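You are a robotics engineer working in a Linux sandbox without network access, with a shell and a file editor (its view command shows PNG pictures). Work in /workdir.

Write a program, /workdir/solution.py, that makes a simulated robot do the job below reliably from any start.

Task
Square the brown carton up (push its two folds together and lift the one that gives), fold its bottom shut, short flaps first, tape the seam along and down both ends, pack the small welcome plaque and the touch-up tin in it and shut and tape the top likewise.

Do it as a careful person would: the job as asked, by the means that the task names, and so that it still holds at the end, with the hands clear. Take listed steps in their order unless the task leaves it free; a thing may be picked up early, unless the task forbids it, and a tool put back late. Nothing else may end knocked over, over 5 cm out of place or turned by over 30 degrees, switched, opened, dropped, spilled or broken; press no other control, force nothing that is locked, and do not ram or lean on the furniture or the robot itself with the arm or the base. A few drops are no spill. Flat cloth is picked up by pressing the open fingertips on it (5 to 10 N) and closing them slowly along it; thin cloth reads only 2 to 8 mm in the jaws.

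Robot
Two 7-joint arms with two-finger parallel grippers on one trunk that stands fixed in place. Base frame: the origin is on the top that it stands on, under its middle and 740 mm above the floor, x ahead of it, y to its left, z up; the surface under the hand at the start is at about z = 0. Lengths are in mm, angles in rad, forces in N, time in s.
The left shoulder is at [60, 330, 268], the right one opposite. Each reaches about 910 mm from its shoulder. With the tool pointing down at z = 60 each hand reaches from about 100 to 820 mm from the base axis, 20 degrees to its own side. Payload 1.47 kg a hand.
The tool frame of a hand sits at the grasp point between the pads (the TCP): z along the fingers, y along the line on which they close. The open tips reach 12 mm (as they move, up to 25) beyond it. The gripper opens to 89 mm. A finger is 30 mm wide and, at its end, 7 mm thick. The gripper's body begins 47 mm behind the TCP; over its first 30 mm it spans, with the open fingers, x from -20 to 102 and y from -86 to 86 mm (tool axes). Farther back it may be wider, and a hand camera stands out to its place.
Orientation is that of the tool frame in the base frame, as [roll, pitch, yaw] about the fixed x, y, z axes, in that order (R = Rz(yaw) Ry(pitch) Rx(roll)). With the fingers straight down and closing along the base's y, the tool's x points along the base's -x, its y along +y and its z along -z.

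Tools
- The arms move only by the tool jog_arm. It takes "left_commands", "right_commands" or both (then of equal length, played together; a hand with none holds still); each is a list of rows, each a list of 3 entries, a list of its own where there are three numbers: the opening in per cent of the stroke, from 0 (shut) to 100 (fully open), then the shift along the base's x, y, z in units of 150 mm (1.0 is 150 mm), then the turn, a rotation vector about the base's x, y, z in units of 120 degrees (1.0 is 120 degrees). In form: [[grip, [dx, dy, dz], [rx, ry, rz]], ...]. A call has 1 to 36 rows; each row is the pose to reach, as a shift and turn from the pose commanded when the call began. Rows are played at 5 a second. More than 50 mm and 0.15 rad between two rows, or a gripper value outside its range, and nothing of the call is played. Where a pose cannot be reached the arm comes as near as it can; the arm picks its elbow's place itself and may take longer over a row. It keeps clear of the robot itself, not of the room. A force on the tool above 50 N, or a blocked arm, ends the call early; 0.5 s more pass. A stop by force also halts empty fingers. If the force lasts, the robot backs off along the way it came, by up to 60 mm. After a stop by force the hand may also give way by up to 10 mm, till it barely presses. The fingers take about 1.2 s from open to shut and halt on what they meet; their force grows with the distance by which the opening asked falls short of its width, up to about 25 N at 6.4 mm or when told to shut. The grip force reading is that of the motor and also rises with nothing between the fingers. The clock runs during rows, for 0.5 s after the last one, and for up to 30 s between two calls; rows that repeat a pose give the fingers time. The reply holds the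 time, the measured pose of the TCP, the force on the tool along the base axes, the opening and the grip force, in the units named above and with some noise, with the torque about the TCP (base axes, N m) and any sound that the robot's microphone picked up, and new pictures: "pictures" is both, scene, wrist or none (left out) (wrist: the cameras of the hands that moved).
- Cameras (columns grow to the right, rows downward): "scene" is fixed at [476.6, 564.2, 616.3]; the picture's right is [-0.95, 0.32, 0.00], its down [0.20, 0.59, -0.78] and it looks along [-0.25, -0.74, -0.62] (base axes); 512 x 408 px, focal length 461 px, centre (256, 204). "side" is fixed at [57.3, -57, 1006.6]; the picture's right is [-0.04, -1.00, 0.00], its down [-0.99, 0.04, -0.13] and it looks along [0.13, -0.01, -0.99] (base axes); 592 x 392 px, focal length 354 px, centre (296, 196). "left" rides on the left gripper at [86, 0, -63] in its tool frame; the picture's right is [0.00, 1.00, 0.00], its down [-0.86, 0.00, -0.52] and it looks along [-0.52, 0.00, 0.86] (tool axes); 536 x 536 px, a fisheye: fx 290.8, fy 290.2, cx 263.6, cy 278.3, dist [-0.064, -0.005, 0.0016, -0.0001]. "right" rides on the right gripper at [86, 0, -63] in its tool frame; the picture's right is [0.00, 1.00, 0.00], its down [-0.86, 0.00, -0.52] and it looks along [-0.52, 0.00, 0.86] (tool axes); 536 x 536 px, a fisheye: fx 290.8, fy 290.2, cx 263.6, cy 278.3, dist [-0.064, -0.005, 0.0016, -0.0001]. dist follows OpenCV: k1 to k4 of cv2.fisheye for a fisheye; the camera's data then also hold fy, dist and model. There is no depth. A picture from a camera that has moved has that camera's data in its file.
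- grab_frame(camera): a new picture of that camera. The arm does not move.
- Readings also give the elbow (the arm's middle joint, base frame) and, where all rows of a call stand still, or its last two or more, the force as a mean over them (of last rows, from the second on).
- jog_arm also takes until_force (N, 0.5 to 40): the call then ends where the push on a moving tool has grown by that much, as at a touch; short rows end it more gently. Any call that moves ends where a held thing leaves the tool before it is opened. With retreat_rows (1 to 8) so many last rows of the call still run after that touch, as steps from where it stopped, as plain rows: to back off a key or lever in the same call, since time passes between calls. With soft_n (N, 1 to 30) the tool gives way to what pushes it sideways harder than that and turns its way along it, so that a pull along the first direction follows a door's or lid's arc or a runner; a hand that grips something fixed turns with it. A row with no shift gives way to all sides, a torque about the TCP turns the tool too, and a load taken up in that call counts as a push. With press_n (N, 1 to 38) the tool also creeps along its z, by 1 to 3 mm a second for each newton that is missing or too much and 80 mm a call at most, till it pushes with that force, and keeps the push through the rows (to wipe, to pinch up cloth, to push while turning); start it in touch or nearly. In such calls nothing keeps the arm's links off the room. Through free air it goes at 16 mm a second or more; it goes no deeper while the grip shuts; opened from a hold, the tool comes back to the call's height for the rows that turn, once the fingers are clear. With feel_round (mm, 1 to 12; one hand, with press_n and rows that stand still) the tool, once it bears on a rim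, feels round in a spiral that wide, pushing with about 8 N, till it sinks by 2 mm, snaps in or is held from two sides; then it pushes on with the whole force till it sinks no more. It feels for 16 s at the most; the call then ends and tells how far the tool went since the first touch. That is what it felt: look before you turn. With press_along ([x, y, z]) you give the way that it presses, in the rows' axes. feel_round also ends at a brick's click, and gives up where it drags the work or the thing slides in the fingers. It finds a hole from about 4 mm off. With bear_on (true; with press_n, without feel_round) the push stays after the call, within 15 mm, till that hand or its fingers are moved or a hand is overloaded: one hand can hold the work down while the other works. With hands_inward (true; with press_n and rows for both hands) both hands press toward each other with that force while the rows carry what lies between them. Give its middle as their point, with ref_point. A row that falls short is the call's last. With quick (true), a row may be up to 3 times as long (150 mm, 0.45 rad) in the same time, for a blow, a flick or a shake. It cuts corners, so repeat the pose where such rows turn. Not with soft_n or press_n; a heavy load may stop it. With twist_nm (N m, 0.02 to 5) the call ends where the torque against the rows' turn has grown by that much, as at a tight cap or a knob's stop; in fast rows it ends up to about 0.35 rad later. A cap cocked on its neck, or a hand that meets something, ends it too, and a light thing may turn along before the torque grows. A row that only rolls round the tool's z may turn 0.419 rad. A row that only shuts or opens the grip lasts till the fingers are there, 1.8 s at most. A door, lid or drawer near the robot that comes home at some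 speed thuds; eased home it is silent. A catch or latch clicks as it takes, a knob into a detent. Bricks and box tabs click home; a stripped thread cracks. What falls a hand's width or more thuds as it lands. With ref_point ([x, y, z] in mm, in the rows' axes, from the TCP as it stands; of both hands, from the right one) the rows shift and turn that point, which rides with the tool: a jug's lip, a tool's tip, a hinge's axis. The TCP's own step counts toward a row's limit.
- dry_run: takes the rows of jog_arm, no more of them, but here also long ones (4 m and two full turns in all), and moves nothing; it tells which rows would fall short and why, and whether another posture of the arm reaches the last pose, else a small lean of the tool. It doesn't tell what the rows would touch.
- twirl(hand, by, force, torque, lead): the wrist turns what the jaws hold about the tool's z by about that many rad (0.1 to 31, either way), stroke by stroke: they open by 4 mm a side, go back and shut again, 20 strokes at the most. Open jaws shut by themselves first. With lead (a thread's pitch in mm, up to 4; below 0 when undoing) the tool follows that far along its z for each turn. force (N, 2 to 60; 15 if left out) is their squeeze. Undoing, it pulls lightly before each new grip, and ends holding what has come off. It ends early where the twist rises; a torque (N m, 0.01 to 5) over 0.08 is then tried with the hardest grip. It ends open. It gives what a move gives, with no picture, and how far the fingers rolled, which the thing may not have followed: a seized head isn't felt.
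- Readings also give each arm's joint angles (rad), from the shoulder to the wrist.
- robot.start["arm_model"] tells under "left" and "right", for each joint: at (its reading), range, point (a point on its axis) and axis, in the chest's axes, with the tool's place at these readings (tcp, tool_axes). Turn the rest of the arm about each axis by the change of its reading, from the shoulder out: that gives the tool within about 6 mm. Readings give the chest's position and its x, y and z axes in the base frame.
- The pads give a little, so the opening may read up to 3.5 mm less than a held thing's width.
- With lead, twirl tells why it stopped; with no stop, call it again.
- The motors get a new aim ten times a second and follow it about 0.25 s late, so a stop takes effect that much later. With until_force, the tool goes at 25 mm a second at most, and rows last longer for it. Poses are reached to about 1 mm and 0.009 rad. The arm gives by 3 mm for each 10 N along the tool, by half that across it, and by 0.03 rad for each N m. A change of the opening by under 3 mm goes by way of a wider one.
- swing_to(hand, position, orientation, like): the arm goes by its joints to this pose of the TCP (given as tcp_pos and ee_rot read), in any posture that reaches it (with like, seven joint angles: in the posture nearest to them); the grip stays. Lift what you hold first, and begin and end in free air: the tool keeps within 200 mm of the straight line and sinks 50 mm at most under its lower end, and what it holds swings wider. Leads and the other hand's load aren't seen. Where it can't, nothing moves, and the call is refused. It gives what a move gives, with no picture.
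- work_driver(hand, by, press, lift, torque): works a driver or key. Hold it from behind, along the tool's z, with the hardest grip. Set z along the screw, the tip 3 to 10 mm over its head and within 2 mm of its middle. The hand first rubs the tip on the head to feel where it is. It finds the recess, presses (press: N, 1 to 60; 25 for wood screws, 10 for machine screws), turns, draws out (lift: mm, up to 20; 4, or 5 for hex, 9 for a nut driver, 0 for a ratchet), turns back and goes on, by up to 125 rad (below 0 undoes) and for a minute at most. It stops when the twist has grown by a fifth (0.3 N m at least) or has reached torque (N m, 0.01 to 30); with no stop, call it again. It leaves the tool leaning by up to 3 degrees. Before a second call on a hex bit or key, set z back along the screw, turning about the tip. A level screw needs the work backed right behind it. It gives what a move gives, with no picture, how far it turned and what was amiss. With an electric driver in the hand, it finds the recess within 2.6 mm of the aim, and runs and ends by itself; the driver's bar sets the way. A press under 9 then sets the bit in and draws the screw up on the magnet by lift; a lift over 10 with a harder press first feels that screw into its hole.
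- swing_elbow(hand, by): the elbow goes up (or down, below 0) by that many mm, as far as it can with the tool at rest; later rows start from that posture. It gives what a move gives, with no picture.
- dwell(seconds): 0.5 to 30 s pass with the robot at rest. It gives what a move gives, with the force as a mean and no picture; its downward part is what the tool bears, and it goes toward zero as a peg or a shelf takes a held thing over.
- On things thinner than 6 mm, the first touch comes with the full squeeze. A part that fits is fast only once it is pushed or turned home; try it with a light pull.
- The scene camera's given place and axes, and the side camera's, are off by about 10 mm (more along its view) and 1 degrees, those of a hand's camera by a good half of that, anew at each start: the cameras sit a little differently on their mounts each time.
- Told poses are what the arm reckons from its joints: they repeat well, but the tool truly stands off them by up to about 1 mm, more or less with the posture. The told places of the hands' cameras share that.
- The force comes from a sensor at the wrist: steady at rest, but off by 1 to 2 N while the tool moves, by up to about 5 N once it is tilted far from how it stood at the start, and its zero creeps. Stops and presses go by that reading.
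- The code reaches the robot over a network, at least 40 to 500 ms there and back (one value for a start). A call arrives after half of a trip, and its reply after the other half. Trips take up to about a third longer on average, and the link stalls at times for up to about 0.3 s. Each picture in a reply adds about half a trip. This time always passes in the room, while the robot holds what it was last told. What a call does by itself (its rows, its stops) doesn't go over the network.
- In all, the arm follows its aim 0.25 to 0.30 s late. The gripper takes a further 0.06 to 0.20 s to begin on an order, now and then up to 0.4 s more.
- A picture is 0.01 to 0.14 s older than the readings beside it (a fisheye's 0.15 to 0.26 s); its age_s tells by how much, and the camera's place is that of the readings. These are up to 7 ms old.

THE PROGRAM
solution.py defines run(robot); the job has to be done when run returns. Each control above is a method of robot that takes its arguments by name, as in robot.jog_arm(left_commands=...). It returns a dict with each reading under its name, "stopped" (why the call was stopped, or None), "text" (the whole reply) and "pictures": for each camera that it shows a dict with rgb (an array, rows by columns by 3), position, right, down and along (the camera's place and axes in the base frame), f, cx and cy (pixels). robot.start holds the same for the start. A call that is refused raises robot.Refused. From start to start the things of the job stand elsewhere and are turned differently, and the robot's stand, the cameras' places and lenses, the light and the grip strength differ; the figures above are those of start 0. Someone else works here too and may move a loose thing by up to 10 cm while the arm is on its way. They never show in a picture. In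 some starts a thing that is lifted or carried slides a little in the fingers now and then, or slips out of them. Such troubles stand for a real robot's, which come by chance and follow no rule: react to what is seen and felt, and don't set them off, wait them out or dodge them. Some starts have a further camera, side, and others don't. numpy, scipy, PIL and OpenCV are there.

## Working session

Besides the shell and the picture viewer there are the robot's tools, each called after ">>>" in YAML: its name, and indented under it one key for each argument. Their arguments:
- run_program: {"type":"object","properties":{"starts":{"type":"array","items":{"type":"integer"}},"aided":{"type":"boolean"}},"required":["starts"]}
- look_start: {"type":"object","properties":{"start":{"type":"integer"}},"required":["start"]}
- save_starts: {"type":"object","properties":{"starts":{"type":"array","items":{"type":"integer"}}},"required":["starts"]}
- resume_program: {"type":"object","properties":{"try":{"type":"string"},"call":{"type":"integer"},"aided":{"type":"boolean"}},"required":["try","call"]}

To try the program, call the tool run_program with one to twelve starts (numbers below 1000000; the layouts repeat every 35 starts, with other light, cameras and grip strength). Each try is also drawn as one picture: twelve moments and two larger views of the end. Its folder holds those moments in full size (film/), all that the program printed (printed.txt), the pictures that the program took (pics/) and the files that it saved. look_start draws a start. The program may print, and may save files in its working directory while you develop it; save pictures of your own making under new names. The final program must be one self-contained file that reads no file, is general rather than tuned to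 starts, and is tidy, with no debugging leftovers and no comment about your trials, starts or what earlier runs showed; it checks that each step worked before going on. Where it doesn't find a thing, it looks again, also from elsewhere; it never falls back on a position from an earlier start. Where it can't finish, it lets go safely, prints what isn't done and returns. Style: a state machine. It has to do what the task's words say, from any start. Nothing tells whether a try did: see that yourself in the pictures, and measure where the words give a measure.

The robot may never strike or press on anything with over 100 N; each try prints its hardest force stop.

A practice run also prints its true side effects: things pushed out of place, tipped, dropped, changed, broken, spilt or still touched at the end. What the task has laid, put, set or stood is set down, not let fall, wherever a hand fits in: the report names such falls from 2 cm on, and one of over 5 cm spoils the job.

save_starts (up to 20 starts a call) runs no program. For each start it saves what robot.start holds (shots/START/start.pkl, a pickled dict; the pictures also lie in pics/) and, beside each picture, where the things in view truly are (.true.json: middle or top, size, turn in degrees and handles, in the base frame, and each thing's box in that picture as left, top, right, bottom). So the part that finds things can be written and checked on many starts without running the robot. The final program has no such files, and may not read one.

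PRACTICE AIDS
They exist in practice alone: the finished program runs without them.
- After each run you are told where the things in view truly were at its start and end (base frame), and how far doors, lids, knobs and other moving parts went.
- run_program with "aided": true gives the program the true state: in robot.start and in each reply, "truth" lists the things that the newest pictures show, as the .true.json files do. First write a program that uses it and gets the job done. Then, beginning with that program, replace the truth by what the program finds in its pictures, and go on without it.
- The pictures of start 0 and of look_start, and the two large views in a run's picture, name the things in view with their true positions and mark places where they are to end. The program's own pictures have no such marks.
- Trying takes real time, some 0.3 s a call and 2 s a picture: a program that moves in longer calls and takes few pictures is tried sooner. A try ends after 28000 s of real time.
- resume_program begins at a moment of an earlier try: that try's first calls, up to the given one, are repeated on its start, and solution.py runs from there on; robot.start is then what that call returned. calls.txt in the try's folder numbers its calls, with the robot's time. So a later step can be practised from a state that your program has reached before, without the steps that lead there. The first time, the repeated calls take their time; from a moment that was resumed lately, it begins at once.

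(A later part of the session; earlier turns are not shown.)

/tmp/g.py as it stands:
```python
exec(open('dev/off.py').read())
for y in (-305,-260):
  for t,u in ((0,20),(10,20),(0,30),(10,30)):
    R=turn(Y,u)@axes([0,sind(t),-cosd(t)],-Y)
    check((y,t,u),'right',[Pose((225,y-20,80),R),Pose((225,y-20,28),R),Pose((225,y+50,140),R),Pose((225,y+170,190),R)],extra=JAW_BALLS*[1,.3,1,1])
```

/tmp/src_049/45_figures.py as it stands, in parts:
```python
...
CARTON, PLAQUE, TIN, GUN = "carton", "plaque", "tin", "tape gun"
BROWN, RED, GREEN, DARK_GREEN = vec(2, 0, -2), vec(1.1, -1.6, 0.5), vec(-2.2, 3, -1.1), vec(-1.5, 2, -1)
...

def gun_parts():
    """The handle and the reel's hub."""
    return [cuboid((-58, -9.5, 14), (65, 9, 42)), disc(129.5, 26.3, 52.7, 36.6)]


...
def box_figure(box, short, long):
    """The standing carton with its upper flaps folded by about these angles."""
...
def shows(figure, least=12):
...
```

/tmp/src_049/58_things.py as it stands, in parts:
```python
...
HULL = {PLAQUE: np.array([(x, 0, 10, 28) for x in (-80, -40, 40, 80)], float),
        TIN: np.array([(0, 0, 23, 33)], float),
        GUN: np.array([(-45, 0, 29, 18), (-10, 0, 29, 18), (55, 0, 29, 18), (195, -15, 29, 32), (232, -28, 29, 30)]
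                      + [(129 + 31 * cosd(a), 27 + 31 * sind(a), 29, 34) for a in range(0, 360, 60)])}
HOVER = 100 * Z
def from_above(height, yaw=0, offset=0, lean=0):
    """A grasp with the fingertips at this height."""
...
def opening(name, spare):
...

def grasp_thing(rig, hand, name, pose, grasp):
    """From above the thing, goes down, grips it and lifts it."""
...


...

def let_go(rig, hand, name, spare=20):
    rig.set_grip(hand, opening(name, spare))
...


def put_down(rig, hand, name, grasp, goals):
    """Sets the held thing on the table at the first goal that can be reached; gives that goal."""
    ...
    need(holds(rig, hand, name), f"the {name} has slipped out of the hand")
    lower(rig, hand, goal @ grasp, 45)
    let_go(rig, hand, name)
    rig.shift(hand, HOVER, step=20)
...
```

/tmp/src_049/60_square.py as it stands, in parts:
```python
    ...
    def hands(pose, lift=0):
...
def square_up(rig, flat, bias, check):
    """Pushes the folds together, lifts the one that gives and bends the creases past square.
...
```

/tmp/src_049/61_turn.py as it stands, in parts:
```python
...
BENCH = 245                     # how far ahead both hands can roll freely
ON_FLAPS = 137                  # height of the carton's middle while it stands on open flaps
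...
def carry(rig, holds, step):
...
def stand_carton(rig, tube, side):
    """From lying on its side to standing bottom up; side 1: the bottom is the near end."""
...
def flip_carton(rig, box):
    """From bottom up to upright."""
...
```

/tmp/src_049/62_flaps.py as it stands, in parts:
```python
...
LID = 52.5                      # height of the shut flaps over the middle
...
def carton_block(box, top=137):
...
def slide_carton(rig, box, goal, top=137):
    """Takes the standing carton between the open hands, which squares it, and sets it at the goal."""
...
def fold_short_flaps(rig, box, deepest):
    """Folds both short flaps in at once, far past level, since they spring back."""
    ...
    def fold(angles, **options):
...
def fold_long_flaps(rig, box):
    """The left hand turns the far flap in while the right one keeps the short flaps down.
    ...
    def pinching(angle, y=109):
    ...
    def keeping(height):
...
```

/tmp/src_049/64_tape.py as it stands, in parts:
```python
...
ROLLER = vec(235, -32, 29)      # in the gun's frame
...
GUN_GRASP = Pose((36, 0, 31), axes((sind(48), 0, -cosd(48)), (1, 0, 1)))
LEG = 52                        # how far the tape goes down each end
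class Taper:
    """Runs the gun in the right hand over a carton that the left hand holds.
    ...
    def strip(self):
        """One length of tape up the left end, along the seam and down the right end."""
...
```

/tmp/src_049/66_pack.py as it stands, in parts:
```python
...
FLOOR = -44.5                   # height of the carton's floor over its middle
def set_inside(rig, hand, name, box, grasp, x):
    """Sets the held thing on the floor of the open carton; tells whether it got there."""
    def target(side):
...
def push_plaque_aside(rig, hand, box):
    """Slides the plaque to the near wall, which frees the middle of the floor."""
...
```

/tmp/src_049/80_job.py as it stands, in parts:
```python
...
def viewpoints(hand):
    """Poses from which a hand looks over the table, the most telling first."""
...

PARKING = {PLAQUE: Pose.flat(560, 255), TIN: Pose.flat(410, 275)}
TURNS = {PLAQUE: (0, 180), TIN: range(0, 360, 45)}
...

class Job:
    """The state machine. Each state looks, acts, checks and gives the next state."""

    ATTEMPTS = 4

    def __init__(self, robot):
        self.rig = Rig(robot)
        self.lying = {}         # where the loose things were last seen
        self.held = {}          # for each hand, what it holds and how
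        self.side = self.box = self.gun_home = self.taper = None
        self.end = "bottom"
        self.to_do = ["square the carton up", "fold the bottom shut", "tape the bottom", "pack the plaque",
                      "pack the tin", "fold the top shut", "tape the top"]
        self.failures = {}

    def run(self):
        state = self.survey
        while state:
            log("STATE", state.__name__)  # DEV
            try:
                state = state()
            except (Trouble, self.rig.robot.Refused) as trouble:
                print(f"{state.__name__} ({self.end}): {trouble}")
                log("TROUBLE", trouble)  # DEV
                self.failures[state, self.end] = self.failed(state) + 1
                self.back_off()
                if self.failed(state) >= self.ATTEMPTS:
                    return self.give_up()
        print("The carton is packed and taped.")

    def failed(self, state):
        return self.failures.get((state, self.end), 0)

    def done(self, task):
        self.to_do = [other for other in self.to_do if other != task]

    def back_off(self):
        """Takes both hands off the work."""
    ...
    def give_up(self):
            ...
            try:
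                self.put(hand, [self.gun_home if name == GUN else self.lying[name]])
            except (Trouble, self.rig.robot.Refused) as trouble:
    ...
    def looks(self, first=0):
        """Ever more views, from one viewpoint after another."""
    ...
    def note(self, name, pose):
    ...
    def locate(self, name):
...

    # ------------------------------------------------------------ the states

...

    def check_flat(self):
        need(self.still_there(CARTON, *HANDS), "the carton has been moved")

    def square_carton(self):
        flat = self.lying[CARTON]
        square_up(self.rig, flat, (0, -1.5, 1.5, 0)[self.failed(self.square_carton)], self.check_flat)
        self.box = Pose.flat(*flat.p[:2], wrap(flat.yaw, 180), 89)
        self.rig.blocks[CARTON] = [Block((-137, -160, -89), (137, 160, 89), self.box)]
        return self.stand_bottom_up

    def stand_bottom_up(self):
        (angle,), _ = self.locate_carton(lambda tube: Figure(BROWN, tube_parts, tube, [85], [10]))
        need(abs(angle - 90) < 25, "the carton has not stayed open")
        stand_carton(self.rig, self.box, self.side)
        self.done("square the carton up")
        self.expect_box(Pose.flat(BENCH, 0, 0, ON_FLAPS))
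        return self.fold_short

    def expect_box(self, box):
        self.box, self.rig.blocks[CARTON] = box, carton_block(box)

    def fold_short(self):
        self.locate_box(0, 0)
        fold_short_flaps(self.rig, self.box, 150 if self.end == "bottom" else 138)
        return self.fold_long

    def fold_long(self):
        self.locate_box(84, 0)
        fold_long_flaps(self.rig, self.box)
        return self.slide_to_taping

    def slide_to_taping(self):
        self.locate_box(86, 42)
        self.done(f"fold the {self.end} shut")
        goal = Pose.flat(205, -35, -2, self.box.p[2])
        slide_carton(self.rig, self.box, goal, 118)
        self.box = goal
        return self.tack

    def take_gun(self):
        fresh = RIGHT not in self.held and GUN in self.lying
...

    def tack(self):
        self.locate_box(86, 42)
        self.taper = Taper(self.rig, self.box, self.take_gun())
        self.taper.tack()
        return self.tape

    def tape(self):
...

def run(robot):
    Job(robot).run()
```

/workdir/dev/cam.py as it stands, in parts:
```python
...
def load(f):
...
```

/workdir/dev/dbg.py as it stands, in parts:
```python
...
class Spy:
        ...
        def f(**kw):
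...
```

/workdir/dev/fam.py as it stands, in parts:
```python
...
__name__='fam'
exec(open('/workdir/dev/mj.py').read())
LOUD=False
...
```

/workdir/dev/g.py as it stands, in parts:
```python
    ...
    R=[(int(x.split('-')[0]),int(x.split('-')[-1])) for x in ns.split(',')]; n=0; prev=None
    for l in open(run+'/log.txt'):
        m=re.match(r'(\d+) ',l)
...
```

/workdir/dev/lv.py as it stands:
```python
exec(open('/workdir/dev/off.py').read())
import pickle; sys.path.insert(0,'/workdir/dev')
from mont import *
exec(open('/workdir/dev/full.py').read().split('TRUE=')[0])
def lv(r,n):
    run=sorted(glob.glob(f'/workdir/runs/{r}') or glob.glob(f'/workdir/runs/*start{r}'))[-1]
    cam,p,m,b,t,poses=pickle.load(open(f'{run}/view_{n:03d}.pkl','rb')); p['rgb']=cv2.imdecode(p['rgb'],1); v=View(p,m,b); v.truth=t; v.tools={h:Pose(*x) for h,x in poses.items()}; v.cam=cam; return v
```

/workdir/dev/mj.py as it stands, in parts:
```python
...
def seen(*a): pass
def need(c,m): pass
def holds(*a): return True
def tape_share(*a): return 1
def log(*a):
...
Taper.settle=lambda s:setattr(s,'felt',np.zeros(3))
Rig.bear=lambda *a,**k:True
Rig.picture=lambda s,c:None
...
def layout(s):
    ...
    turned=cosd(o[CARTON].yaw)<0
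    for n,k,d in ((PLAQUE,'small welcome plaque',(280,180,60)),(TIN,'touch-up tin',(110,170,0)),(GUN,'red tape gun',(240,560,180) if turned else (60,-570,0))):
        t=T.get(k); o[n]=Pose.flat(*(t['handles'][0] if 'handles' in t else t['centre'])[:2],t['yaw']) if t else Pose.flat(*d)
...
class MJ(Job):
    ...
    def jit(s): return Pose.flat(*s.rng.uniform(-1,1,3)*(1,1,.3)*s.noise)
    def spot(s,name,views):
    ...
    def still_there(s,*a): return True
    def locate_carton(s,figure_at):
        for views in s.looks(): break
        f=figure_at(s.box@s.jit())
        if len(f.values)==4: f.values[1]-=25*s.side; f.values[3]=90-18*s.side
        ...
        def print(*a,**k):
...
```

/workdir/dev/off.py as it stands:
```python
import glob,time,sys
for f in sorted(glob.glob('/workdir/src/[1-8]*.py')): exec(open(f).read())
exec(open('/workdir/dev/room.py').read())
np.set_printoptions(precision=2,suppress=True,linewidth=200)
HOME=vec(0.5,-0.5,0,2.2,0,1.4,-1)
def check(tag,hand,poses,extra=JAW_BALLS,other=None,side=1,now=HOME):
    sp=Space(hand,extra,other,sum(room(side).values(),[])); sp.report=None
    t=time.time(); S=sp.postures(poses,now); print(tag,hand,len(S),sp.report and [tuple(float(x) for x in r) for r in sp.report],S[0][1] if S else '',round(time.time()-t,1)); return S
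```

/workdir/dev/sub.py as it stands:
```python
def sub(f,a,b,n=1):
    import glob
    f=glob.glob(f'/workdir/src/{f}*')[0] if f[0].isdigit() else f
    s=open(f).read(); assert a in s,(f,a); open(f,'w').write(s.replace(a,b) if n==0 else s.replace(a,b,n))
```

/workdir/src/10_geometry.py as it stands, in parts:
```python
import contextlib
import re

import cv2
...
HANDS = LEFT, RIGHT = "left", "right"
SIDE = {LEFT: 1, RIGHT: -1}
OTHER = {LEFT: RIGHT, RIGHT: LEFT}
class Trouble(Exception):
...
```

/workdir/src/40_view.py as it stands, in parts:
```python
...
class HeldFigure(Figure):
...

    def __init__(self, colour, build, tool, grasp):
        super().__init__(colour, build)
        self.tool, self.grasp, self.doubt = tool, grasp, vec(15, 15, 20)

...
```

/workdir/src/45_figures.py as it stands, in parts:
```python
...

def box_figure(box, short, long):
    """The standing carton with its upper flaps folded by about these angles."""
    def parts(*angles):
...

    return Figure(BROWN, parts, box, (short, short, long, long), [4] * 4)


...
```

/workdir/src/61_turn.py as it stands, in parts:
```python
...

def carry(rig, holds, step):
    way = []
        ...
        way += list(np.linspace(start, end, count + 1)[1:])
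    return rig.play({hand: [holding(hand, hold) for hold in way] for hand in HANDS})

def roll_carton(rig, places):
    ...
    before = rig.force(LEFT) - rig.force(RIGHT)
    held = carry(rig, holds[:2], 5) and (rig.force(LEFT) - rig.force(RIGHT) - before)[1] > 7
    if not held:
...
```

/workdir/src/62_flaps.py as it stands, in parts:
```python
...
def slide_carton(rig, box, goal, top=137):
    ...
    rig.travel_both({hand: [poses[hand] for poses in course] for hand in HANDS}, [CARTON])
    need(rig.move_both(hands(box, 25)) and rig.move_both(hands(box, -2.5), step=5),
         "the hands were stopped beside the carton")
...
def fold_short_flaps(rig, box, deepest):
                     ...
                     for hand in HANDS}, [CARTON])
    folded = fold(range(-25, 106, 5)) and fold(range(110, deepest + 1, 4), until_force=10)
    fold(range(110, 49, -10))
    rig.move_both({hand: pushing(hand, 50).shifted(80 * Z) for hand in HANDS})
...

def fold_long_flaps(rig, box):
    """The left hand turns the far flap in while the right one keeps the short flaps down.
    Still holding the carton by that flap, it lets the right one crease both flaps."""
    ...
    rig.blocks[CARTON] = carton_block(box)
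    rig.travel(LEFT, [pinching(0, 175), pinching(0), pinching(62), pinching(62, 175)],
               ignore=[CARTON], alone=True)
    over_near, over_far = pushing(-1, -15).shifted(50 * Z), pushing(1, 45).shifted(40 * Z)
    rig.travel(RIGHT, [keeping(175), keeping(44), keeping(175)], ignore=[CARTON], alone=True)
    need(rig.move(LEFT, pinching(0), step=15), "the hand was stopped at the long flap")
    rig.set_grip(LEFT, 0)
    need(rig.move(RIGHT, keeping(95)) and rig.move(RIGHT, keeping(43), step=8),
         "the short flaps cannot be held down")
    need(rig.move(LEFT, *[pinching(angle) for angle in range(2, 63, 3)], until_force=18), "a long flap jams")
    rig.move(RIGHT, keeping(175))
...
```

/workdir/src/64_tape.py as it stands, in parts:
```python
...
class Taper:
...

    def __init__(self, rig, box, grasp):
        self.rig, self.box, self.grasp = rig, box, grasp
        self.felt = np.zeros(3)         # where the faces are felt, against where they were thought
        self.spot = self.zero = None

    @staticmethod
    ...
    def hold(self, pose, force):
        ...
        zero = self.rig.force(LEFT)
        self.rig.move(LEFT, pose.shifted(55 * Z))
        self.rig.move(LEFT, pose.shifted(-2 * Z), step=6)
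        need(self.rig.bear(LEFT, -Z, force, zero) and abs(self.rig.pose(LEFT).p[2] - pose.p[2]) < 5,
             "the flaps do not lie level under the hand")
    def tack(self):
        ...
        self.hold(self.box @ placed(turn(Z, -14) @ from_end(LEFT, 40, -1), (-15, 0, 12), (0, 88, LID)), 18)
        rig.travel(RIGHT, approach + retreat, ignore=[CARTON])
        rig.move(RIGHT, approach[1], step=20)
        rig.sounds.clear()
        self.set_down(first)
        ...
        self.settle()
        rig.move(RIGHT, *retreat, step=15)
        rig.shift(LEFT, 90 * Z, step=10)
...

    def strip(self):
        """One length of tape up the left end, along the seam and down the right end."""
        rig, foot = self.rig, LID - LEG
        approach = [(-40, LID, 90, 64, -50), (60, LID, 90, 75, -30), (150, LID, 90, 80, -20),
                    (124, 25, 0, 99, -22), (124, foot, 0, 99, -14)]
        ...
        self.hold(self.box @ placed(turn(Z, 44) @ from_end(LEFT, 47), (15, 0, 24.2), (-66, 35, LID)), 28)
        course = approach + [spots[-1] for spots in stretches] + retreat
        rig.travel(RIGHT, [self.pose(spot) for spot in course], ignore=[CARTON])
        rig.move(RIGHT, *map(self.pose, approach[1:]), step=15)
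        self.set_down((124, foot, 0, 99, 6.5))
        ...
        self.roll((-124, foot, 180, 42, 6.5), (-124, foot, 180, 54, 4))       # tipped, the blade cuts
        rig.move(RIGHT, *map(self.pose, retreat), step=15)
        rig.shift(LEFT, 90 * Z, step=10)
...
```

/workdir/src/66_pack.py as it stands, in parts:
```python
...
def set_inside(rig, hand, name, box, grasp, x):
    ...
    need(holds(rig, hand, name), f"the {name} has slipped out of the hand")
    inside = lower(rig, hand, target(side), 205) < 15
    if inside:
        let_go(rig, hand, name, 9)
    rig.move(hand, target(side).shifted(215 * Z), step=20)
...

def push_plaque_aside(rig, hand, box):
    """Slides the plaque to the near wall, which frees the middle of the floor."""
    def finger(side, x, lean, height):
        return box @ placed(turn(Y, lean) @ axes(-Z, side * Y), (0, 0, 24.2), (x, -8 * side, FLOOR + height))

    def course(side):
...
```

```bash
cd /workdir && grep -h "^TROUBLE" runs/04*/log.txt | sed 's/\[.*//' | sort | uniq -c | sort -nr; ls -d runs/04* | wc -l; grep -c . runs/04[3-9]*/log.txt | tr '\n' ' ' | sed 's/runs\///g; s/\/log.txt//g'; grep -h "STATE\|SEE \(plaque\|tin\|tape\)\|TROUBLE" runs/049_start33/log.txt runs/049_start8/log.txt runs/049_start3/log.txt | grep -v STATE | cut -c1-80
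```

```text
     12 TROUBLE the right arm finds no way to 
     12 TROUBLE a short flap met something
      6 TROUBLE the carton has been moved
      5 TROUBLE the right arm was stopped on its way
      3 TROUBLE the tape gun is not to be seen
      3 TROUBLE the plaque is not in the hand
      3 TROUBLE the left arm finds no way to 
      3 TROUBLE no tape came off the gun
      2 TROUBLE the tin is not in the hand
      2 TROUBLE the left arm was stopped on its way
      1 TROUBLE the tape gun is not in the hand
      1 TROUBLE the flat carton does not follow the hands
28
043_start5:38 044_start5:30 045_start5:41 046_start1:20 046_start10:21 046_start16:20 046_start26:22 046_start30:21 046_start8:21 047_start1:113 047_start26:114 047_start30:143 047_start8:186 048_start1:508 048_start26:494 048_start30:517 048_start8:558 049_start1:516 049_start12:501 049_start26:185 049_start3:339 049_start30:499 049_start33:523 049_start5:510 049_start8:532 SEE tape gun [  32. -531.    1.] match 0.98/94 6 err [-0.1  0.7] 0.1
SEE plaque [148. 100.   6.] match 0.96/286 6 err [ 2.7 -0.1] -0.2
SEE tin [279. 277.  -0.] match 1.00/75 6 err [-0.3 -0.8] 0.0
SEE tape gun [  33. -532.    1.] match 0.98/94 6 err [0.6 0.5] 0.1
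SEE plaque [147. 100.   6.] match 0.96/284 6 err [ 2.3 -0.4] -0.1
SEE tin [279. 278.  -0.] match 1.00/75 6 err [-0.4 -0.4] 0.0
SEE plaque [145.  99.   6.] match 0.87/115 1 err [ 0.4 -1. ] -0.4
SEE tin [279. 278.  -0.] match 1.00/24 1 err [-0.3  0. ] 0.0
SEE tape gun [  33. -531.    1.] match 0.95/153 1 err [0.9 1.1] 0.3
SEE plaque [562. 255. 180.] match 0.97/115 1 err [1.6 0. ] -0.3
TROUBLE the plaque is not in the hand
SEE plaque [563. 256. 179.] match 0.98/115 1 err [1.6 0.3] 0.2
SEE tin [410. 275.  -0.] match 1.00/24 1 err [0.3 0.4] 0.0
SEE tape gun [  38. -529.    1.] match 0.97/149 1 err [0.4 0.7] 0.2
SEE tape gun [  27. -530.    2.] match 0.98/85 6 err [-0.8  1.8] -0.6
SEE plaque [332.  85. 171.] match 0.95/310 6 err [-1.   0.4] -0.3
SEE tin [143. 123.   0.] match 0.96/107 6 err [-0.3  1.2] 0.0
SEE tape gun [  27. -531.    3.] match 0.98/86 6 err [-0.9  1.3] -0.4
SEE plaque [332.  85. 171.] match 0.96/310 6 err [-0.9  0.3] -0.3
SEE tin [143. 123.   0.] match 0.97/107 6 err [-0.5  1.2] 0.0
SEE plaque [334.  84. 171.] match 0.91/104 1 err [ 1.1 -1.4] -0.3
SEE tin [142. 123.   0.] match 1.00/24 1 err [-0.8  0.5] 0.0
SEE tape gun [  29. -531.    3.] match 0.89/149 1 err [0.9 1.3] -0.1
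SEE plaque [559. 255. 180.] match 0.95/117 1 err [ 0.9 -1.1] -0.2
SEE tin [409. 275.  -0.] match 1.00/24 1 err [-0.5  0. ] 0.0
TROUBLE the tin is not in the hand
SEE tin [408. 289.  -0.] match 1.00/24 1 err [-0.4 -0.7] 0.0
SEE tin [408. 289.  -0.] match 1.00/24 1 err [-0.3 -0.7] 0.0
SEE tape gun [  29. -531.    3.] match 0.90/149 1 err [1.2 1.9] 0.4
SEE tape gun [  93. -533.   -8.] match 0.96/126 6 err [ 0.8 -0.1] 0.7
SEE plaque [308. 170.  55.] match 0.96/298 6 err [ 0.2 -1.3] -0.2
SEE tin [ 23. 124.   0.] match 1.00/50 6 err [ 1.4 -0.3] 0.0
SEE tape gun [  92. -532.   -8.] match 0.96/126 6 err [-0.   0.8] 0.6
SEE plaque [308. 170.  55.] match 0.97/298 6 err [ 0.4 -1.2] -0.2
SEE tin [ 23. 124.   0.] match 1.00/50 6 err [ 1.2 -0. ] 0.0
SEE plaque [309. 170.  55.] match 0.88/117 1 err [ 1.3 -1.3] 0.0
TROUBLE the left arm was stopped on its way
SEE plaque [336. 160.  57.] match 0.97/93 2 err [ 0.9 -0.7] 0.2
SEE plaque [335. 160.  57.] match 0.92/128 1 err [-0.1 -0.6] 0.2
TROUBLE the plaque is not in the hand
SEE plaque [332. 161.  56.] match 0.90/127 1 err [-0.4 -0.7] -0.2
SEE tin [ 23. 124.  -0.] match 0.96/24 1 err [ 0.8 -0.3] 0.0
SEE tape gun [  92. -533.   -8.] match 0.97/162 1 err [0.3 0. ] 0.7
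TROUBLE the tape gun is not in the hand
SEE tape gun [  79. -535.  -11.] match 0.94/156 1 err [ 0.  -0.1] -0.1
SEE tape gun [  79. -535.  -11.] match 0.97/162 1 err [ 0.1 -0.1] -0.0
TROUBLE no tape came off the gun
TROUBLE no tape came off the gun
TROUBLE no tape came off the gun
```

```bash
cd /workdir && python3 dev/s.py 04 'has been moved|not in the hand|left arm was stopped' | grep -B1 TROUBLE | grep -v '^--' | cut -c1-100; python3 dev/g.py -k 049_start3:22-28; for r in 047_start8 047_start30; do grep -B12 -m1 "TROUBLE" runs/$r/log.txt | sed 's/##.*//; s/  */ /g' | cut -c1-170; done
```

```text
== 047_start30
  81 square_carton TROUBLE the carton has been moved
  93 square_carton TROUBLE the carton has been moved
  104 square_carton TROUBLE the carton has been moved
  116 square_carton TROUBLE the carton has been moved
== 047_start8
  79 square_carton TROUBLE the carton has been moved
  90 square_carton TROUBLE the carton has been moved
== 048_start1
  42 clear_bench TROUBLE the tin is not in the hand
  294 inspect_tape TROUBLE the left arm was stopped on its way
== 048_start26
  26 clear_bench TROUBLE the plaque is not in the hand
== 049_start3
  26 clear_bench TROUBLE the left arm was stopped on its way
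  40 clear_bench TROUBLE the plaque is not in the hand
  195 tack TROUBLE the tape gun is not in the hand
== 049_start33
  277 pack_plaque TROUBLE the plaque is not in the hand
== 049_start8
  307 pack_tin TROUBLE the tin is not in the hand
== 049_start3
22 46.5 L[314,177,85] w77 
23 49.3 L[313,176,30] w77 
24 51.5 L[313,176,30] w52 
25 53.5 L[314,176,130] w52 
26 swing_to REFUSED it found no way there; nothing moved
26 swing 56.1 L[385,230,321] w0 !! heard: thud | stopped (left hand): the held thing left the tool; the commanded pose is now the measured one
TROUBLE the left arm was stopped on its way
STATE clear_bench
27 swing 61.5 L[260,150,400] w0 
28 swing 67.3 R[260,-150,400] w89 
70 grab_frame right 
SEE carton [219. 15. 1.] match 0.95/264 2 err [0. 0.8] -0.3
STATE square_carton
71 jog_a 146.6 L[260,150,400] F[0.1,-0.1,0.0] w0 R[260,-150,400] F[-0.4,-0.7,1.8] w89 W=2 K[220,-71,7] p0 r0 y1 
72 swing 149.3 L[441,67,534] F[0.0,0.1,0.1] w0 W=2 K[220,-71,7] p0 r0 y1 
73 swing 152.1 L[221,166,176] F[0.2,-0.1,0.4] w0 W=2 K[220,-71,7] p0 r0 y1 
74 swing 153.4 L[221,166,106] F[0.4,-0.1,0.5] w0 W=2 K[220,-71,7] p0 r0 y1 
75 swing 155.3 R[244,-323,283] F[-0.7,-0.5,1.7] w89 W=2 K[220,-71,7] p0 r0 y1 
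76 swing 157.1 R[211,-254,109] F[0.0,-1.0,1.7] w89 W=2 K[220,-71,7] p0 r0 y1 
77 dwell 158.3 L[221,166,106] F[0.2,0.1,0.1] w0 R[212,-254,109] F[-0.2,-0.7,1.6] w89 W=2 K[220,-71,7] p0 r0 y1 
78 grab_frame left 
79 grab_frame right 
TROUBLE the carton has been moved
72 grab_frame right 
SEE carton [219. 15. 0.] match 0.90/266 2 err [ 0.2 -1.6] -0.0
STATE square_carton
73 jog_a 137.6 L[260,150,400] F[-0.1,0.1,0.0] w0 R[260,-150,400] F[0.2,-0.1,-0.6] w89 W=2 K[219,-68,7] p0 r0 y0 
74 swing 139.8 L[447,108,539] F[0.2,-0.1,0.2] w0 W=2 K[219,-68,7] p0 r0 y0 
75 swing 141.6 L[463,100,319] F[0.2,0.4,-0.1] w0 W=2 K[219,-68,7] p0 r0 y0 
76 swing 143.5 L[223,166,106] F[0.1,0.0,0.1] w0 W=2 K[219,-68,7] p0 r0 y0 
77 swing 145.2 R[235,-328,289] F[0.6,-0.2,-0.1] w89 W=2 K[219,-68,7] p0 r0 y0 
78 swing 146.8 R[209,-254,109] F[0.0,-0.2,-0.4] w89 W=2 K[219,-68,7] p0 r0 y0 
79 dwell 148.0 L[223,165,106] F[0.0,-0.0,0.1] w0 R[209,-254,109] F[0.0,-0.2,-0.3] w89 W=2 K[219,-68,7] p0 r0 y0 
80 grab_frame left 
81 grab_frame right 
TROUBLE the carton has been moved
```

```bash
cd /workdir && export OMP_NUM_THREADS=1 && python3 - <<'E'
exec(open('dev/sub.py').read())
sub('45','''def box_figure(box, short, long):
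    """The standing carton with its upper flaps folded by about these angles."""''','''def box_figure(box, flaps):
    """The standing carton with its upper flaps (left, right, far, near) folded by about these angles."""''')
sub('45','''    return Figure(BROWN, parts, box, (short, short, long, long), [4] * 4)
''','''    return Figure(BROWN, parts, box, flaps, [4] * 4)


def try_flaps(figure, views):
    """The carton's figure with each flap in turn set to the angle that suits the views best."""
    for flap in (5, 6, 3, 4):
        trials = [copy.deepcopy(figure) for _ in range(5)]
        for trial, angle in zip(trials, (0, 22, 44, 66, 88)):
            trial.values[flap] = angle
            fit([trial], views, (8, 4))
        best = max(trials, key=lambda trial: trial.match)
        if best.match > figure.match + 0.025:
            figure = best
    return figure
''')
sub('10','import re\n','import copy\nimport re\n')
E
cat > /tmp/h.py <<'E'
exec(open('/workdir/dev/lv.py').read())
C=[('049_start26',109,(156,-43,5,137)),('049_start26',121,(173,-18,-2,137)),('049_start1',110,(239,0,0,137)),('049_start1',122,(239,0,0,137)),('049_start1',149,(239,0,0,137)),('049_start1',238,(205,-35,0,137)),('049_start1',325,(245,0,0,LID)),('049_start1',337,(245,0,0,LID)),('049_start1',363,(245,0,0,LID)),('049_start1',446,(205,-35,0,LID))]
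for r,n,b in C[int(sys.argv[1])::2]:
    V=[lv(r,n),lv(r,n+1)]; print(r,n)
    for s,l in ((0,0),(84,0),(86,42),(90,90)):
        t=time.time(); f=box_figure(Pose.flat(*b),(s,s,l,l)); fit([f],V,(30,18,10,6,4)); g=try_flaps(f,V)
        print('   ',s,l,'%.2f'%f.match,'->',g.values.round().astype(int),'%.2f/%d'%(g.match,g.seen),'%.1f s'%(time.time()-t))
E
python3 /tmp/h.py 0 > /tmp/o1 & python3 /tmp/h.py 1 >/tmp/o2; wait; paste /tmp/o1 /tmp/o2 | sed 's/  */ /g'
```

```text
049_start26 109	049_start26 121
 0 0 0.71 -> [156 -43 5 5 1 5 2] 0.71/328 5.0 s	 0 0 0.75 -> [173 -18 -1 5 4 66 3] 0.79/325 3.8 s
 84 0 0.60 -> [156 -43 5 5 1 7 2] 0.70/327 4.6 s	 84 0 0.66 -> [173 -19 -2 4 3 22 3] 0.78/335 3.3 s
 86 42 0.57 -> [156 -43 5 6 1 43 2] 0.72/319 2.8 s	 86 42 0.68 -> [173 -18 -2 4 3 30 3] 0.78/334 2.5 s
 90 90 0.38 -> [156 -43 5 6 1 42 2] 0.72/319 2.7 s	 90 90 0.40 -> [173 -19 -2 4 3 28 3] 0.78/336 1.7 s
049_start1 110	049_start1 122
 0 0 0.79 -> [239 0 0 3 2 -1 4] 0.79/312 4.5 s	 0 0 0.71 -> [237 5 -1 66 15 -3 2] 0.78/345 1.8 s
 84 0 0.68 -> [238 1 0 3 2 -1 5] 0.79/311 5.6 s	 84 0 0.77 -> [238 7 -1 84 84 -2 2] 0.77/342 3.1 s
 86 42 0.68 -> [238 1 0 3 2 -1 5] 0.79/310 4.3 s	 86 42 0.29 -> [238 7 -1 86 86 -2 2] 0.76/342 2.2 s
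 90 90 0.19 -> [238 1 0 3 2 -1 5] 0.79/311 2.3 s	 90 90 0.35 -> [238 7 -1 90 90 -2 2] 0.77/342 1.9 s
049_start1 149	049_start1 238
 0 0 0.49 -> [236 6 -1 88 88 17 28] 0.65/441 2.9 s	 0 0 0.29 -> [206 -36 -2 88 88 61 70] 0.72/377 2.8 s
 84 0 0.76 -> [236 6 -1 84 84 42 42] 0.79/413 5.2 s	 84 0 0.54 -> [206 -36 -2 84 84 89 91] 0.87/373 3.3 s
 86 42 0.79 -> [236 6 -1 86 86 41 42] 0.79/413 4.2 s	 86 42 0.71 -> [206 -36 -2 86 86 89 91] 0.86/373 2.8 s
 90 90 0.76 -> [236 7 -1 90 90 90 93] 0.76/384 5.1 s	 90 90 0.86 -> [206 -36 -2 90 90 90 91] 0.86/372 2.1 s
049_start1 325	049_start1 337
 0 0 0.88 -> [244 0 0 2 2 1 2] 0.88/248 4.6 s	 0 0 0.74 -> [244 0 0 66 44 1 2] 0.87/306 3.5 s
 84 0 0.74 -> [244 0 0 2 1 1 2] 0.88/248 2.9 s	 84 0 0.83 -> [244 -1 0 66 84 1 2] 0.86/288 2.7 s
 86 42 0.73 -> [244 0 0 3 1 1 2] 0.88/248 3.0 s	 86 42 0.37 -> [270 1 0 86 69 19 0] 0.55/338 2.7 s
 90 90 0.37 -> [269 0 0 2 1 20 2] 0.57/296 2.0 s	 90 90 0.50 -> [271 0 0 90 90 92 92] 0.50/329 2.9 s
049_start1 363	049_start1 446
 0 0 0.24 -> [244 0 0 88 88 91 42] 0.89/330 2.9 s	 0 0 0.54 -> [206 -38 -2 88 88 9 91] 0.83/363 3.7 s
 84 0 0.91 -> [244 0 0 84 84 42 43] 0.94/344 2.0 s	 84 0 0.61 -> [206 -38 -2 84 84 90 90] 0.95/344 3.3 s
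 86 42 0.93 -> [244 0 0 86 86 42 43] 0.93/344 1.7 s	 86 42 0.80 -> [206 -38 -2 86 86 90 90] 0.95/344 4.1 s
 90 90 0.83 -> [244 0 0 90 90 42 43] 0.94/344 1.7 s	 90 90 0.94 -> [206 -38 -2 90 90 90 91] 0.94/325 3.4 s
```

```bash
cd /workdir && export OMP_NUM_THREADS=1 && python3 - <<'E'
exec(open('dev/sub.py').read())
s=open('src/45_figures.py').read(); a=s.index('def try_flaps'); b=s.index('LOOKS =')
open('src/45_figures.py','w').write(s[:a]+s[b:])
sub('10','import copy\n','')
sub('45','''def gun_parts():
    """The handle and the reel's hub."""
    return [cuboid((-58, -9.5, 14), (65, 9, 42)), disc(129.5, 26.3, 52.7, 36.6)]
''','''def hub_parts():
    return [disc(129.5, 26.3, 52.7, 36.6)]


def gun_parts():
    """The handle and the reel's hub."""
    return [cuboid((-58, -9.5, 14), (65, 9, 42))] + hub_parts()
''')
# things
s=open('src/58_things.py').read(); a=s.index('def grasp_thing'); b=s.index('def let_go')
open('src/58_things.py','w').write(s[:a]+'''def grip_thing(rig, hand, name, target):
    """From above the thing, goes down and grips it."""
    down = rig.move(hand, target.shifted(HOVER), target.shifted(65 * Z)) and rig.move(hand, target, until_force=9)
    if down:
        rig.set_grip(hand, 0)
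        if holds(rig, hand, name):
            return
        rig.set_grip(hand, 100)
    rig.shift(hand, HOVER, step=15)
    raise Trouble(f"the fingers do not get round the {name}")


def lift_thing(rig, hand, name, grasp):
    rig.blocks.pop(name, None)
    rig.load[hand] = np.column_stack([grasp.inverse().at(HULL[name][:, :3]), HULL[name][:, 3]])
    rig.shift(hand, HOVER, step=15)
    need(holds(rig, hand, name), f"the {name} has slipped out of the hand")


def lower(rig, hand, target, start):
    """Lowers the held thing until it is borne; gives how far above the target that was.
    One that hangs askew in the fingers touches early, and is pressed level."""
    rig.move(hand, target.shifted(start * Z), step=20)
    for force in (4, 9):
        rig.move(hand, target.shifted(-4 * Z), step=4, until_force=force)
        early = rig.pose(hand).p[2] - target.p[2]
        if early < 7:
            break
    return early


'''+s[b:])
sub('58','lower(rig, hand, goal @ grasp, 45)\n','lower(rig, hand, goal @ grasp, 70)\n    need(holds(rig, hand, name), f"the {name} has slipped out of the hand")\n')
# guards
sub('61','def carry(rig, holds, step):','def carry(rig, holds, step, **options):')
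sub('61','for hold in way] for hand in HANDS})','for hold in way] for hand in HANDS}, **options)')
sub('61','held = carry(rig, holds[:2], 5) and','held = carry(rig, holds[:2], 5, until_force=30) and')
sub('62','''    need(rig.move_both(hands(box, 25)) and rig.move_both(hands(box, -2.5), step=5),''','''    need(rig.move_both(hands(box, 25), until_force=12) and rig.move_both(hands(box, -2.5), step=5),''')
sub('62','''    folded = fold(range(-25, 106, 5)) and fold(range(110, deepest + 1, 4), until_force=10)
''','''    need(fold(range(-25, 106, 5), until_force=15), "a short flap does not give")
    folded = fold(range(110, deepest + 1, 4), until_force=10)
''')
sub('62','need(rig.move(LEFT, pinching(0), step=15),','need(rig.move(LEFT, pinching(0), until_force=10),')
sub('62','''    need(rig.move(RIGHT, keeping(95)) and rig.move(RIGHT, keeping(43), step=8),
         "the short flaps cannot be held down")''','''    need(rig.move(RIGHT, keeping(43), until_force=25), "the short flaps cannot be held down")''')
# taper
sub('64','''    def __init__(self, rig, box, grasp):
        self.rig, self.box, self.grasp = rig, box, grasp
        self.felt = np.zeros(3)         # where the faces are felt, against where they were thought
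        self.spot = self.zero = None
''','''    def __init__(self, rig):
        """Begins when the fingers have shut on the gun, while it still lies on the table."""
        self.rig, self.grasp = rig, GUN_GRASP
        self.felt = np.zeros(3)         # where the faces are felt, against where they were thought
        self.box = self.spot = self.zero = None
        self.hub = HeldFigure(RED, hub_parts, GUN_GRASP)
        self.bias = GUN_GRASP @ self.sighted_grasp().inverse()

    def sighted_grasp(self):
        view, = self.rig.look(RIGHT)
        view.balls, self.hub.tool = view.balls[:0], self.rig.pose(RIGHT)
        fit([self.hub], [view], (24, 14, 8, 5, 3, 3, 2))
        seen(self.rig, "hub", self.hub, [view])  # DEV
        need(shows(self.hub), "the gun is not seen in the hand")
        return self.hub.pose.inverse() @ self.hub.tool

    def approach(self, spots):
        """Brings the roller to the first of these spots, however the gun slides in the fingers."""
        for _ in range(3):
            self.rig.travel(RIGHT, [self.pose(spot) for spot in spots], ignore=[CARTON])
            grasp = self.bias @ self.sighted_grasp()
            log("SLID", (self.grasp @ grasp.inverse()).at(ROLLER) - ROLLER, grasp.gap(GUN_GRASP))  # DEV
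            if norm((self.grasp @ grasp.inverse()).at(ROLLER) - ROLLER) < 3:
                return
            self.grasp = grasp
            need(np.all(np.array(grasp.gap(GUN_GRASP)) < (15, 0.25)), "the gun has slid far in the fingers")
''')
sub('40','''    def __init__(self, colour, build, tool, grasp):
        super().__init__(colour, build)
        self.tool, self.grasp, self.doubt = tool, grasp, vec(15, 15, 20)''','''    def __init__(self, colour, build, grasp):
        super().__init__(colour, build)
        self.tool, self.grasp, self.doubt = Pose(), grasp, vec(15, 15, 20)''')
sub('64','''        self.rig.move(LEFT, pose.shifted(55 * Z))
        self.rig.move(LEFT, pose.shifted(-2 * Z), step=6)
''','''        self.rig.move(LEFT, pose.shifted(-2 * Z), until_force=force + 5)
''')
sub('64','''    def tack(self):
        """Holds both long flaps down and joins them with a short length of tape."""
        rig, first, last = self.rig, (-15, LID, 90, 52, 9), (-70, LID, 90, 52, 9)
        approach = [self.pose(first[:4] + (-85,)), self.pose(first[:4] + (-14,))]
        retreat = [self.pose(last[:4] + (-20,)), self.pose((-130, LID, 90, 60, -95))]
''','''    def tack(self, box):
        """Holds both long flaps down and joins them with a short length of tape."""
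        rig, self.box = self.rig, box
        first, last = (-15, LID, 90, 52, 9), (-70, LID, 90, 52, 9)
        approach, retreat = [first[:4] + (-85,), first[:4] + (-14,)], [last[:4] + (-20,), (-130, LID, 90, 60, -95)]
''')
sub('64','''        rig.travel(RIGHT, approach + retreat, ignore=[CARTON])
        rig.move(RIGHT, approach[1], step=20)
''','''        self.approach(approach + retreat)
        rig.move(RIGHT, self.pose(approach[1]), step=20)
''')
sub('64','rig.move(RIGHT, *retreat, step=15)','rig.move(RIGHT, *map(self.pose, retreat), step=15)')
sub('64','''    def strip(self):''','''    def strip(self, box):''')
sub('64','''        rig, foot = self.rig, LID - LEG
''','''        rig, self.box, foot = self.rig, box, LID - LEG
''')
sub('64','''        course = approach + [spots[-1] for spots in stretches] + retreat
        rig.travel(RIGHT, [self.pose(spot) for spot in course], ignore=[CARTON])
''','''        self.approach(approach + [spots[-1] for spots in stretches] + retreat)
''')
# pack
sub('66','''def push_plaque_aside(rig, hand, box):
    """Slides the plaque to the near wall, which frees the middle of the floor."""
    def finger(side, x, lean, height):
        return box @ placed(turn(Y, lean) @ axes(-Z, side * Y), (0, 0, 24.2), (x, -8 * side, FLOOR + height))
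''','''def push_plaque_aside(rig, hand, box):
    """Slides the plaque to the wall at the carton's -x, which frees the middle of the floor."""
    def finger(side, x, lean, height):
        return box @ placed(turn(Y, lean) @ axes(-Z, side * Y), (0, 0, 24.2), (x, -8 * side, FLOOR + height))
''')
sub('66','''    inside = lower(rig, hand, target(side), 205) < 15
''','''    inside = lower(rig, hand, target(side), 205) < 15
    need(holds(rig, hand, name), f"the {name} has slipped out of the hand")
''')
# job
s=open('src/80_job.py').read()
def rep(a,b,new):
    global s
    i=s.index(a); j=s.index(b,i); s=s[:i]+new+s[j:]
rep('PARKING = {','class Job','''# For each side that the robot may face: where things are out of the way and easy to take.
PARKING = {1: {PLAQUE: Pose.flat(560, 255), TIN: Pose.flat(410, 275), GUN: Pose.flat(60, -565, 8)},
           -1: {PLAQUE: Pose.flat(-255, -280), TIN: Pose.flat(-165, -205), GUN: Pose.flat(320, 195, 135)}}
TURNS = {PLAQUE: (0, 180), TIN: range(0, 360, 45), GUN: [0]}
GRASPS = {PLAQUE: [from_above(4, yaw, offset, lean) for offset in (0, 35, -35, 60, -60) for lean in (0, 20, -20)
                   for yaw in TURNS[PLAQUE]],
          TIN: [from_above(22, yaw, 0, lean) for lean in (0, 20, -20) for yaw in TURNS[TIN]],
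          GUN: [from_above(12, yaw, 40, lean) for lean in (0, -20, 15) for yaw in (0, 180)]}
# The angles of the flaps (left, right, far, near) at each stage.
OPEN, SHORT_IN, AJAR, SHUT = (0, 0, 0, 0), (84, 84, 0, 0), (86, 86, 42, 42), (90, 90, 90, 90)


''')
rep('class Job','    def done(','''class Job:
    """The state machine. Each state looks, acts, checks and gives the next state."""

    ATTEMPTS = 6

    def __init__(self, robot):
        self.rig = Rig(robot)
        self.lying = {}         # where the loose things were last seen
        self.held = {}          # for each hand, what it holds and how
        self.side = self.box = self.gun_home = self.taper = None
        self.retry = None       # the state that follows trouble
        self.end = "bottom"
        self.to_do = ["square the carton up", "fold the bottom shut", "tape the bottom", "pack the plaque",
                      "pack the tin", "fold the top shut", "tape the top"]
        self.entered = []

    def run(self):
        state = self.survey
        while state:
            if self.attempts(state) >= self.ATTEMPTS:
                return self.give_up()
            log("STATE", state.__name__)  # DEV
            self.entered.append((state, self.end))
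            self.retry = state
            try:
                state = state()
            except (Trouble, self.rig.robot.Refused) as trouble:
                print(f"{state.__name__} ({self.end}): {trouble}")
                log("TROUBLE", trouble)  # DEV
                self.back_off()
                state = self.retry
        print("The carton is packed and taped.")

    def attempts(self, state):
        return self.entered.count((state, self.end))

''')
rep('    def locate_carton','    # ------------------------------------------------------------ the states','''    def locate_carton(self, figure_of, shapes):
        """Fits the opened carton in each of these shapes, the likeliest first: where it is expected,
        then farther from there. Gives the shape that it has, and the views."""
        for views in self.looks():
            for offsets in ([(0, 0)], [(x, y) for x in (-70, 0, 70) for y in (-70, 0, 70)]):
                figures = [figure_of(self.box.shifted((x, y, 0)), shape) for shape in shapes for x, y in offsets]
                for figure in figures:
                    fit([figure], views, (30, 18, 10, 6, 4))
                figure = max(figures, key=lambda one: one.match + 0.02 * (one is figures[0]))
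                seen(self.rig, "box", figure, views)  # DEV
                if shows(figure, 40):
                    self.box = figure.pose.shifted(self.box.p[2] * Z)
                    self.rig.blocks[CARTON] = [Block(*bounds(figure.build(*figure.values[3:])), figure.pose)]
                    return figure.values[3:], views
        raise Trouble("the carton does not look as it should")

    def locate_box(self, *shapes):
        return self.locate_carton(box_figure, shapes)

    def box_to(self, place, *shapes, slack=25):
        """Finds the standing carton and, if it is too far from the place, slides it there. Gives its flaps."""
        goal = place.shifted(self.box.p[2] * Z)
        for _ in range(3):
            flaps, _ = self.locate_box(*shapes)
            if np.dot(self.box.gap(goal), (1, 120)) < slack:
                return flaps
            slide_carton(self.rig, self.box, goal, LID + 8 + 80 * cosd(flaps.min()))
            self.box = goal
        raise Trouble("the carton does not follow the hands")

    # ------------------------------------------------------------ handling loose things

    @property
    def packer(self):
        return LEFT if self.side > 0 else RIGHT

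    def take(self, hand, name, grasps):
        """Picks a thing up with the first of these grasps that can be reached."""
        rig = self.rig
        rig.set_grip(hand, opening(name, 25))
        for _ in range(3):
            pose = self.lying.get(name) or self.locate(name)
            self.make_way(hand, pose)
            grasp = grasps[rig.travel(hand, *[[(pose @ one).shifted(HOVER), pose @ one] for one in grasps], ignore=[name])]
            if not self.spot(name, rig.look(hand)):
                self.locate(name)
            elif pose.gap(self.lying[name])[0] < 12:
                break
        else:
            raise Trouble(f"the {name} is not where it was seen")
        seen_at = self.lying[name]
        pose = min((seen_at @ Pose.flat(0, 0, yaw) for yaw in TURNS[name]), key=lambda one: one.gap(pose)[1])
        grip_thing(rig, hand, name, pose @ grasp)
        self.held[hand] = name, grasp
        if name == GUN:
            self.gun_home = self.gun_home or pose
            self.taper = Taper(rig) if grasp is GUN_GRASP else None
        lift_thing(rig, hand, name, grasp)

    def make_way(self, hand, pose):
        """The other hand withdraws if this one has to work on its side."""
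        if SIDE[hand] * pose.p[1] < -60:
            self.rig.travel(OTHER[hand], [viewpoints(OTHER[hand])[3]])

    def put(self, hand, place):
        name, grasp = self.held[hand]
        self.make_way(hand, place)
        self.note(name, put_down(self.rig, hand, name, self.taper.grasp if grasp is GUN_GRASP and self.taper else grasp,
                                 [place @ Pose.flat(0, 0, yaw) for yaw in TURNS[name]]))
        del self.held[hand]

    def bring(self, name, place):
        """Puts a thing at this place, with the hand that has it or else the one on whose side it belongs."""
        hand = next((hand for hand, (thing, _) in self.held.items() if thing == name), None)
        if not hand:
            hand = OTHER[self.packer] if name == GUN else self.packer
            self.take(hand, name, GRASPS[name])
        self.put(hand, place)

    def park(self, name):
        self.bring(name, PARKING[self.side][name])

    def fetch(self, hand, name, grasps):
        """Gets a thing into the hand with one of these grasps, by way of its parking place if need be."""
        if hand in self.held and self.held[hand][1] in grasps:
            return
        if not self.held:
            with contextlib.suppress(NoWay):
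                return self.take(hand, name, grasps)
        self.park(name)
        self.take(hand, name, grasps)

    def within(self, name):
        """Where a loose thing lies in the carton's frame, if it lies inside."""
        place = self.box.inverse().at((self.lying.get(name) or self.locate(name)).p)
        return place if not self.held and (np.abs(place[:2]) < (85, 120)).all() else None

    def pack(self, name, x):
        self.locate_box(OPEN)
        if self.within(name) is None:
            self.fetch(self.packer, name, GRASPS[name][:len(TURNS[name])])
            if not set_inside(self.rig, self.packer, name, self.box, self.held[self.packer][1], x):
                self.park(name)
                raise Trouble(f"the {name} does not get down to the carton's floor")
            del self.held[self.packer]
            self.lying[name] = self.box @ Pose(x * X)
        self.rig.blocks.pop(name, None)
        self.done(f"pack the {name}")

''')
rep('    def check_flat','def run(robot)','''    def check_flat(self):
        """Makes sure from close by that the flat carton still lies there; if it did after all, not again."""
        flat = self.lying[CARTON]
        if not self.doubted or self.doubted.gap(flat)[0] > 4:
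            self.doubted = flat
            need(self.still_there(CARTON, *HANDS), "the carton has been moved")

    def square_carton(self):
        flat, self.retry = self.lying[CARTON], self.centre_carton
        square_up(self.rig, flat, (1.5, 0, -1.5)[self.attempts(self.square_carton) % 3], self.check_flat)
        self.box = Pose.flat(*flat.p[:2], wrap(flat.yaw, 180), 89)
        self.rig.blocks[CARTON] = [Block((-137, -160, -89), (137, 160, 89), self.box)]
        return self.stand_bottom_up

    def stand_bottom_up(self):
        (angle,), _ = self.locate_carton(lambda tube, shape: Figure(BROWN, tube_parts, tube, shape, [10]), [[90]])
        need(abs(angle - 90) < 35, "the carton has not stayed open")
        stand_carton(self.rig, self.box, self.side)
        self.done("square the carton up")
        self.expect_box(BENCH_PLACE.shifted(ON_FLAPS * Z))
        return self.fold_short

    def expect_box(self, box):
        self.box, self.rig.blocks[CARTON] = box, carton_block(box)

    def fold_short(self):
        self.box_to(BENCH_PLACE, OPEN, SHORT_IN)
        fold_short_flaps(self.rig, self.box, 150 if self.end == "bottom" else 138)
        return self.fold_long

    def fold_long(self):
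        flaps = self.box_to(BENCH_PLACE, SHORT_IN, (0, 84, 0, 0), (84, 0, 0, 0), AJAR, slack=35)
        if flaps[:2].min() < 30:
            return self.fold_short
        if flaps[2:].min() < 25:
            fold_long_flaps(self.rig, self.box, flaps[2])
        return self.tack

    def take_gun(self, state):
        """After trouble with the gun, it is put down and taken anew."""
        if self.attempts(state) > 1 and RIGHT in self.held:
            self.park(GUN)
        self.fetch(RIGHT, GUN, [GUN_GRASP])

    def tack(self):
        if self.held:
            self.park(GUN)
        if self.box_to(TAPING_PLACE, AJAR, SHUT, slack=15)[2:].min() < 15:
            return self.fold_long
        self.done(f"fold the {self.end} shut")
        self.fetch(RIGHT, GUN, [GUN_GRASP])
        self.taper.tack(self.box)
        return self.tape

    def tape(self):
        self.retry = self.tape_again
        _, views = self.locate_box(SHUT, AJAR)
        log("tack share", tape_share(self.box, views, range(-60, -25, 8), [LID]))  # DEV
        if tape_share(self.box, views, range(-60, -25, 8), [LID]) < 0.4:
            return self.tack
        self.fetch(RIGHT, GUN, [GUN_GRASP])
        self.taper.strip(self.box)
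        return self.return_gun

    def tape_again(self):
        if self.held:
            self.park(GUN)
        self.box_to(TAPING_PLACE, SHUT, AJAR, slack=15)
        return self.tape

    def return_gun(self):
        try:
            self.bring(GUN, self.gun_home)
        except NoWay:
            self.park(GUN)
            self.bring(GUN, self.gun_home)
        self.gun_home = None
        return self.inspect_tape

    def inspect_tape(self):
        _, views = self.locate_box(SHUT)
        shares = [tape_share(self.box, views, range(-115, 116, 10), [LID])]
        shares += [tape_share(self.box, views, [y], LID - np.arange(10, 41, 6)) for y in (124, -124)]
        log("tape shares", shares)  # DEV
        if shares[0] < 0.85 or min(shares) < 0.6:
            return self.tape_again
        self.done(f"tape the {self.end}")
        return self.turn_upright if self.end == "bottom" else None

    def turn_upright(self):
        self.box_to(BENCH_PLACE, SHUT, slack=15)
        flip_carton(self.rig, self.box)
        self.expect_box(BENCH_PLACE.shifted(LID * Z))
        self.end = "top"
        return self.pack_plaque

    def pack_plaque(self):
        self.pack(PLAQUE, 0)
        return self.make_room

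    def make_room(self):
        beyond = self.within(PLAQUE)[0] > 5
        push_plaque_aside(self.rig, self.packer, self.box @ Pose.flat(0, 0, 180 * beyond))
        self.lying[PLAQUE] = self.box @ Pose((55 if beyond else -55) * X)
        return self.pack_tin

    def pack_tin(self):
        self.pack(TIN, -5 * np.sign(self.box.inverse().at(self.lying[PLAQUE].p)[0]))
        return self.fold_short


''')
rep('    def take_gun','    def tack','')
s=s.replace("self.side = self.box = self.gun_home = self.taper = None","self.side = self.box = self.doubted = self.gun_home = self.taper = None")
s=s.replace("# The angles of the flaps","BENCH_PLACE, TAPING_PLACE = Pose.flat(BENCH, 0), Pose.flat(205, -35, -2)\n# The angles of the flaps")
s=s.replace("self.put(hand, [self.gun_home if name == GUN else self.lying[name]])","self.put(hand, self.gun_home if name == GUN else self.lying[name])")
open('src/80_job.py','w').write(s)
sub('62','''def fold_long_flaps(rig, box):
    """The left hand turns the far flap in while''','''def fold_long_flaps(rig, box, far):
    """The left hand turns the far flap in, from the angle `far`, while''')
sub('62','''    rig.travel(LEFT, [pinching(0, 175), pinching(0), pinching(62), pinching(62, 175)],
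               ignore=[CARTON], alone=True)''','''    rig.travel(LEFT, [pinching(far, 175), pinching(far), pinching(62), pinching(62, 175)],
               ignore=[CARTON], alone=True)''')
sub('62','need(rig.move(LEFT, pinching(0), until','need(rig.move(LEFT, pinching(far), until')
sub('62','*[pinching(angle) for angle in range(2, 63, 3)]','*map(pinching, np.linspace(far + 2, 62, 21))')
# mock
sub('/workdir/dev/mj.py',"def locate_carton(s,figure_at):","def locate_carton(s,figure_at,shapes):")
sub('/workdir/dev/mj.py',"f=figure_at(s.box@s.jit())","f=figure_at(s.box@s.jit(),shapes[0])")
sub('/workdir/dev/mj.py',"Rig.bear=","Taper.sighted_grasp=lambda s:GUN_GRASP\nRig.bear=")
sub('/workdir/dev/mj.py',"(240,560,180)","(265,470,190)")
E
(python3 dev/mj.py 2 21 16 & python3 dev/mj.py 2 14 27; wait) 2>&1 | sed 's/  */ /g'
```

```text
return_gun (bottom): the right arm finds no way to [ 123. -521. 138.]
The tape gun could not be put down: the right arm finds no way to [ 123. -521. 138.]
start 21 ended in return_gun bottom calls 197 swings 83 carried 476 cpu 24
start 14 ended in inspect_tape top calls 333 swings 144 carried 492 cpu 29
clear_bench (bottom): the right arm finds no way to [-187. -280. 130.]
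start 27 ended in clear_bench bottom calls 20 swings 9 carried 130 cpu 2
stand_bottom_up (bottom): the left arm finds no way to [218. 194. 85.]
start 16 ended in stand_bottom_up bottom calls 72 swings 33 carried 375 cpu 19
```

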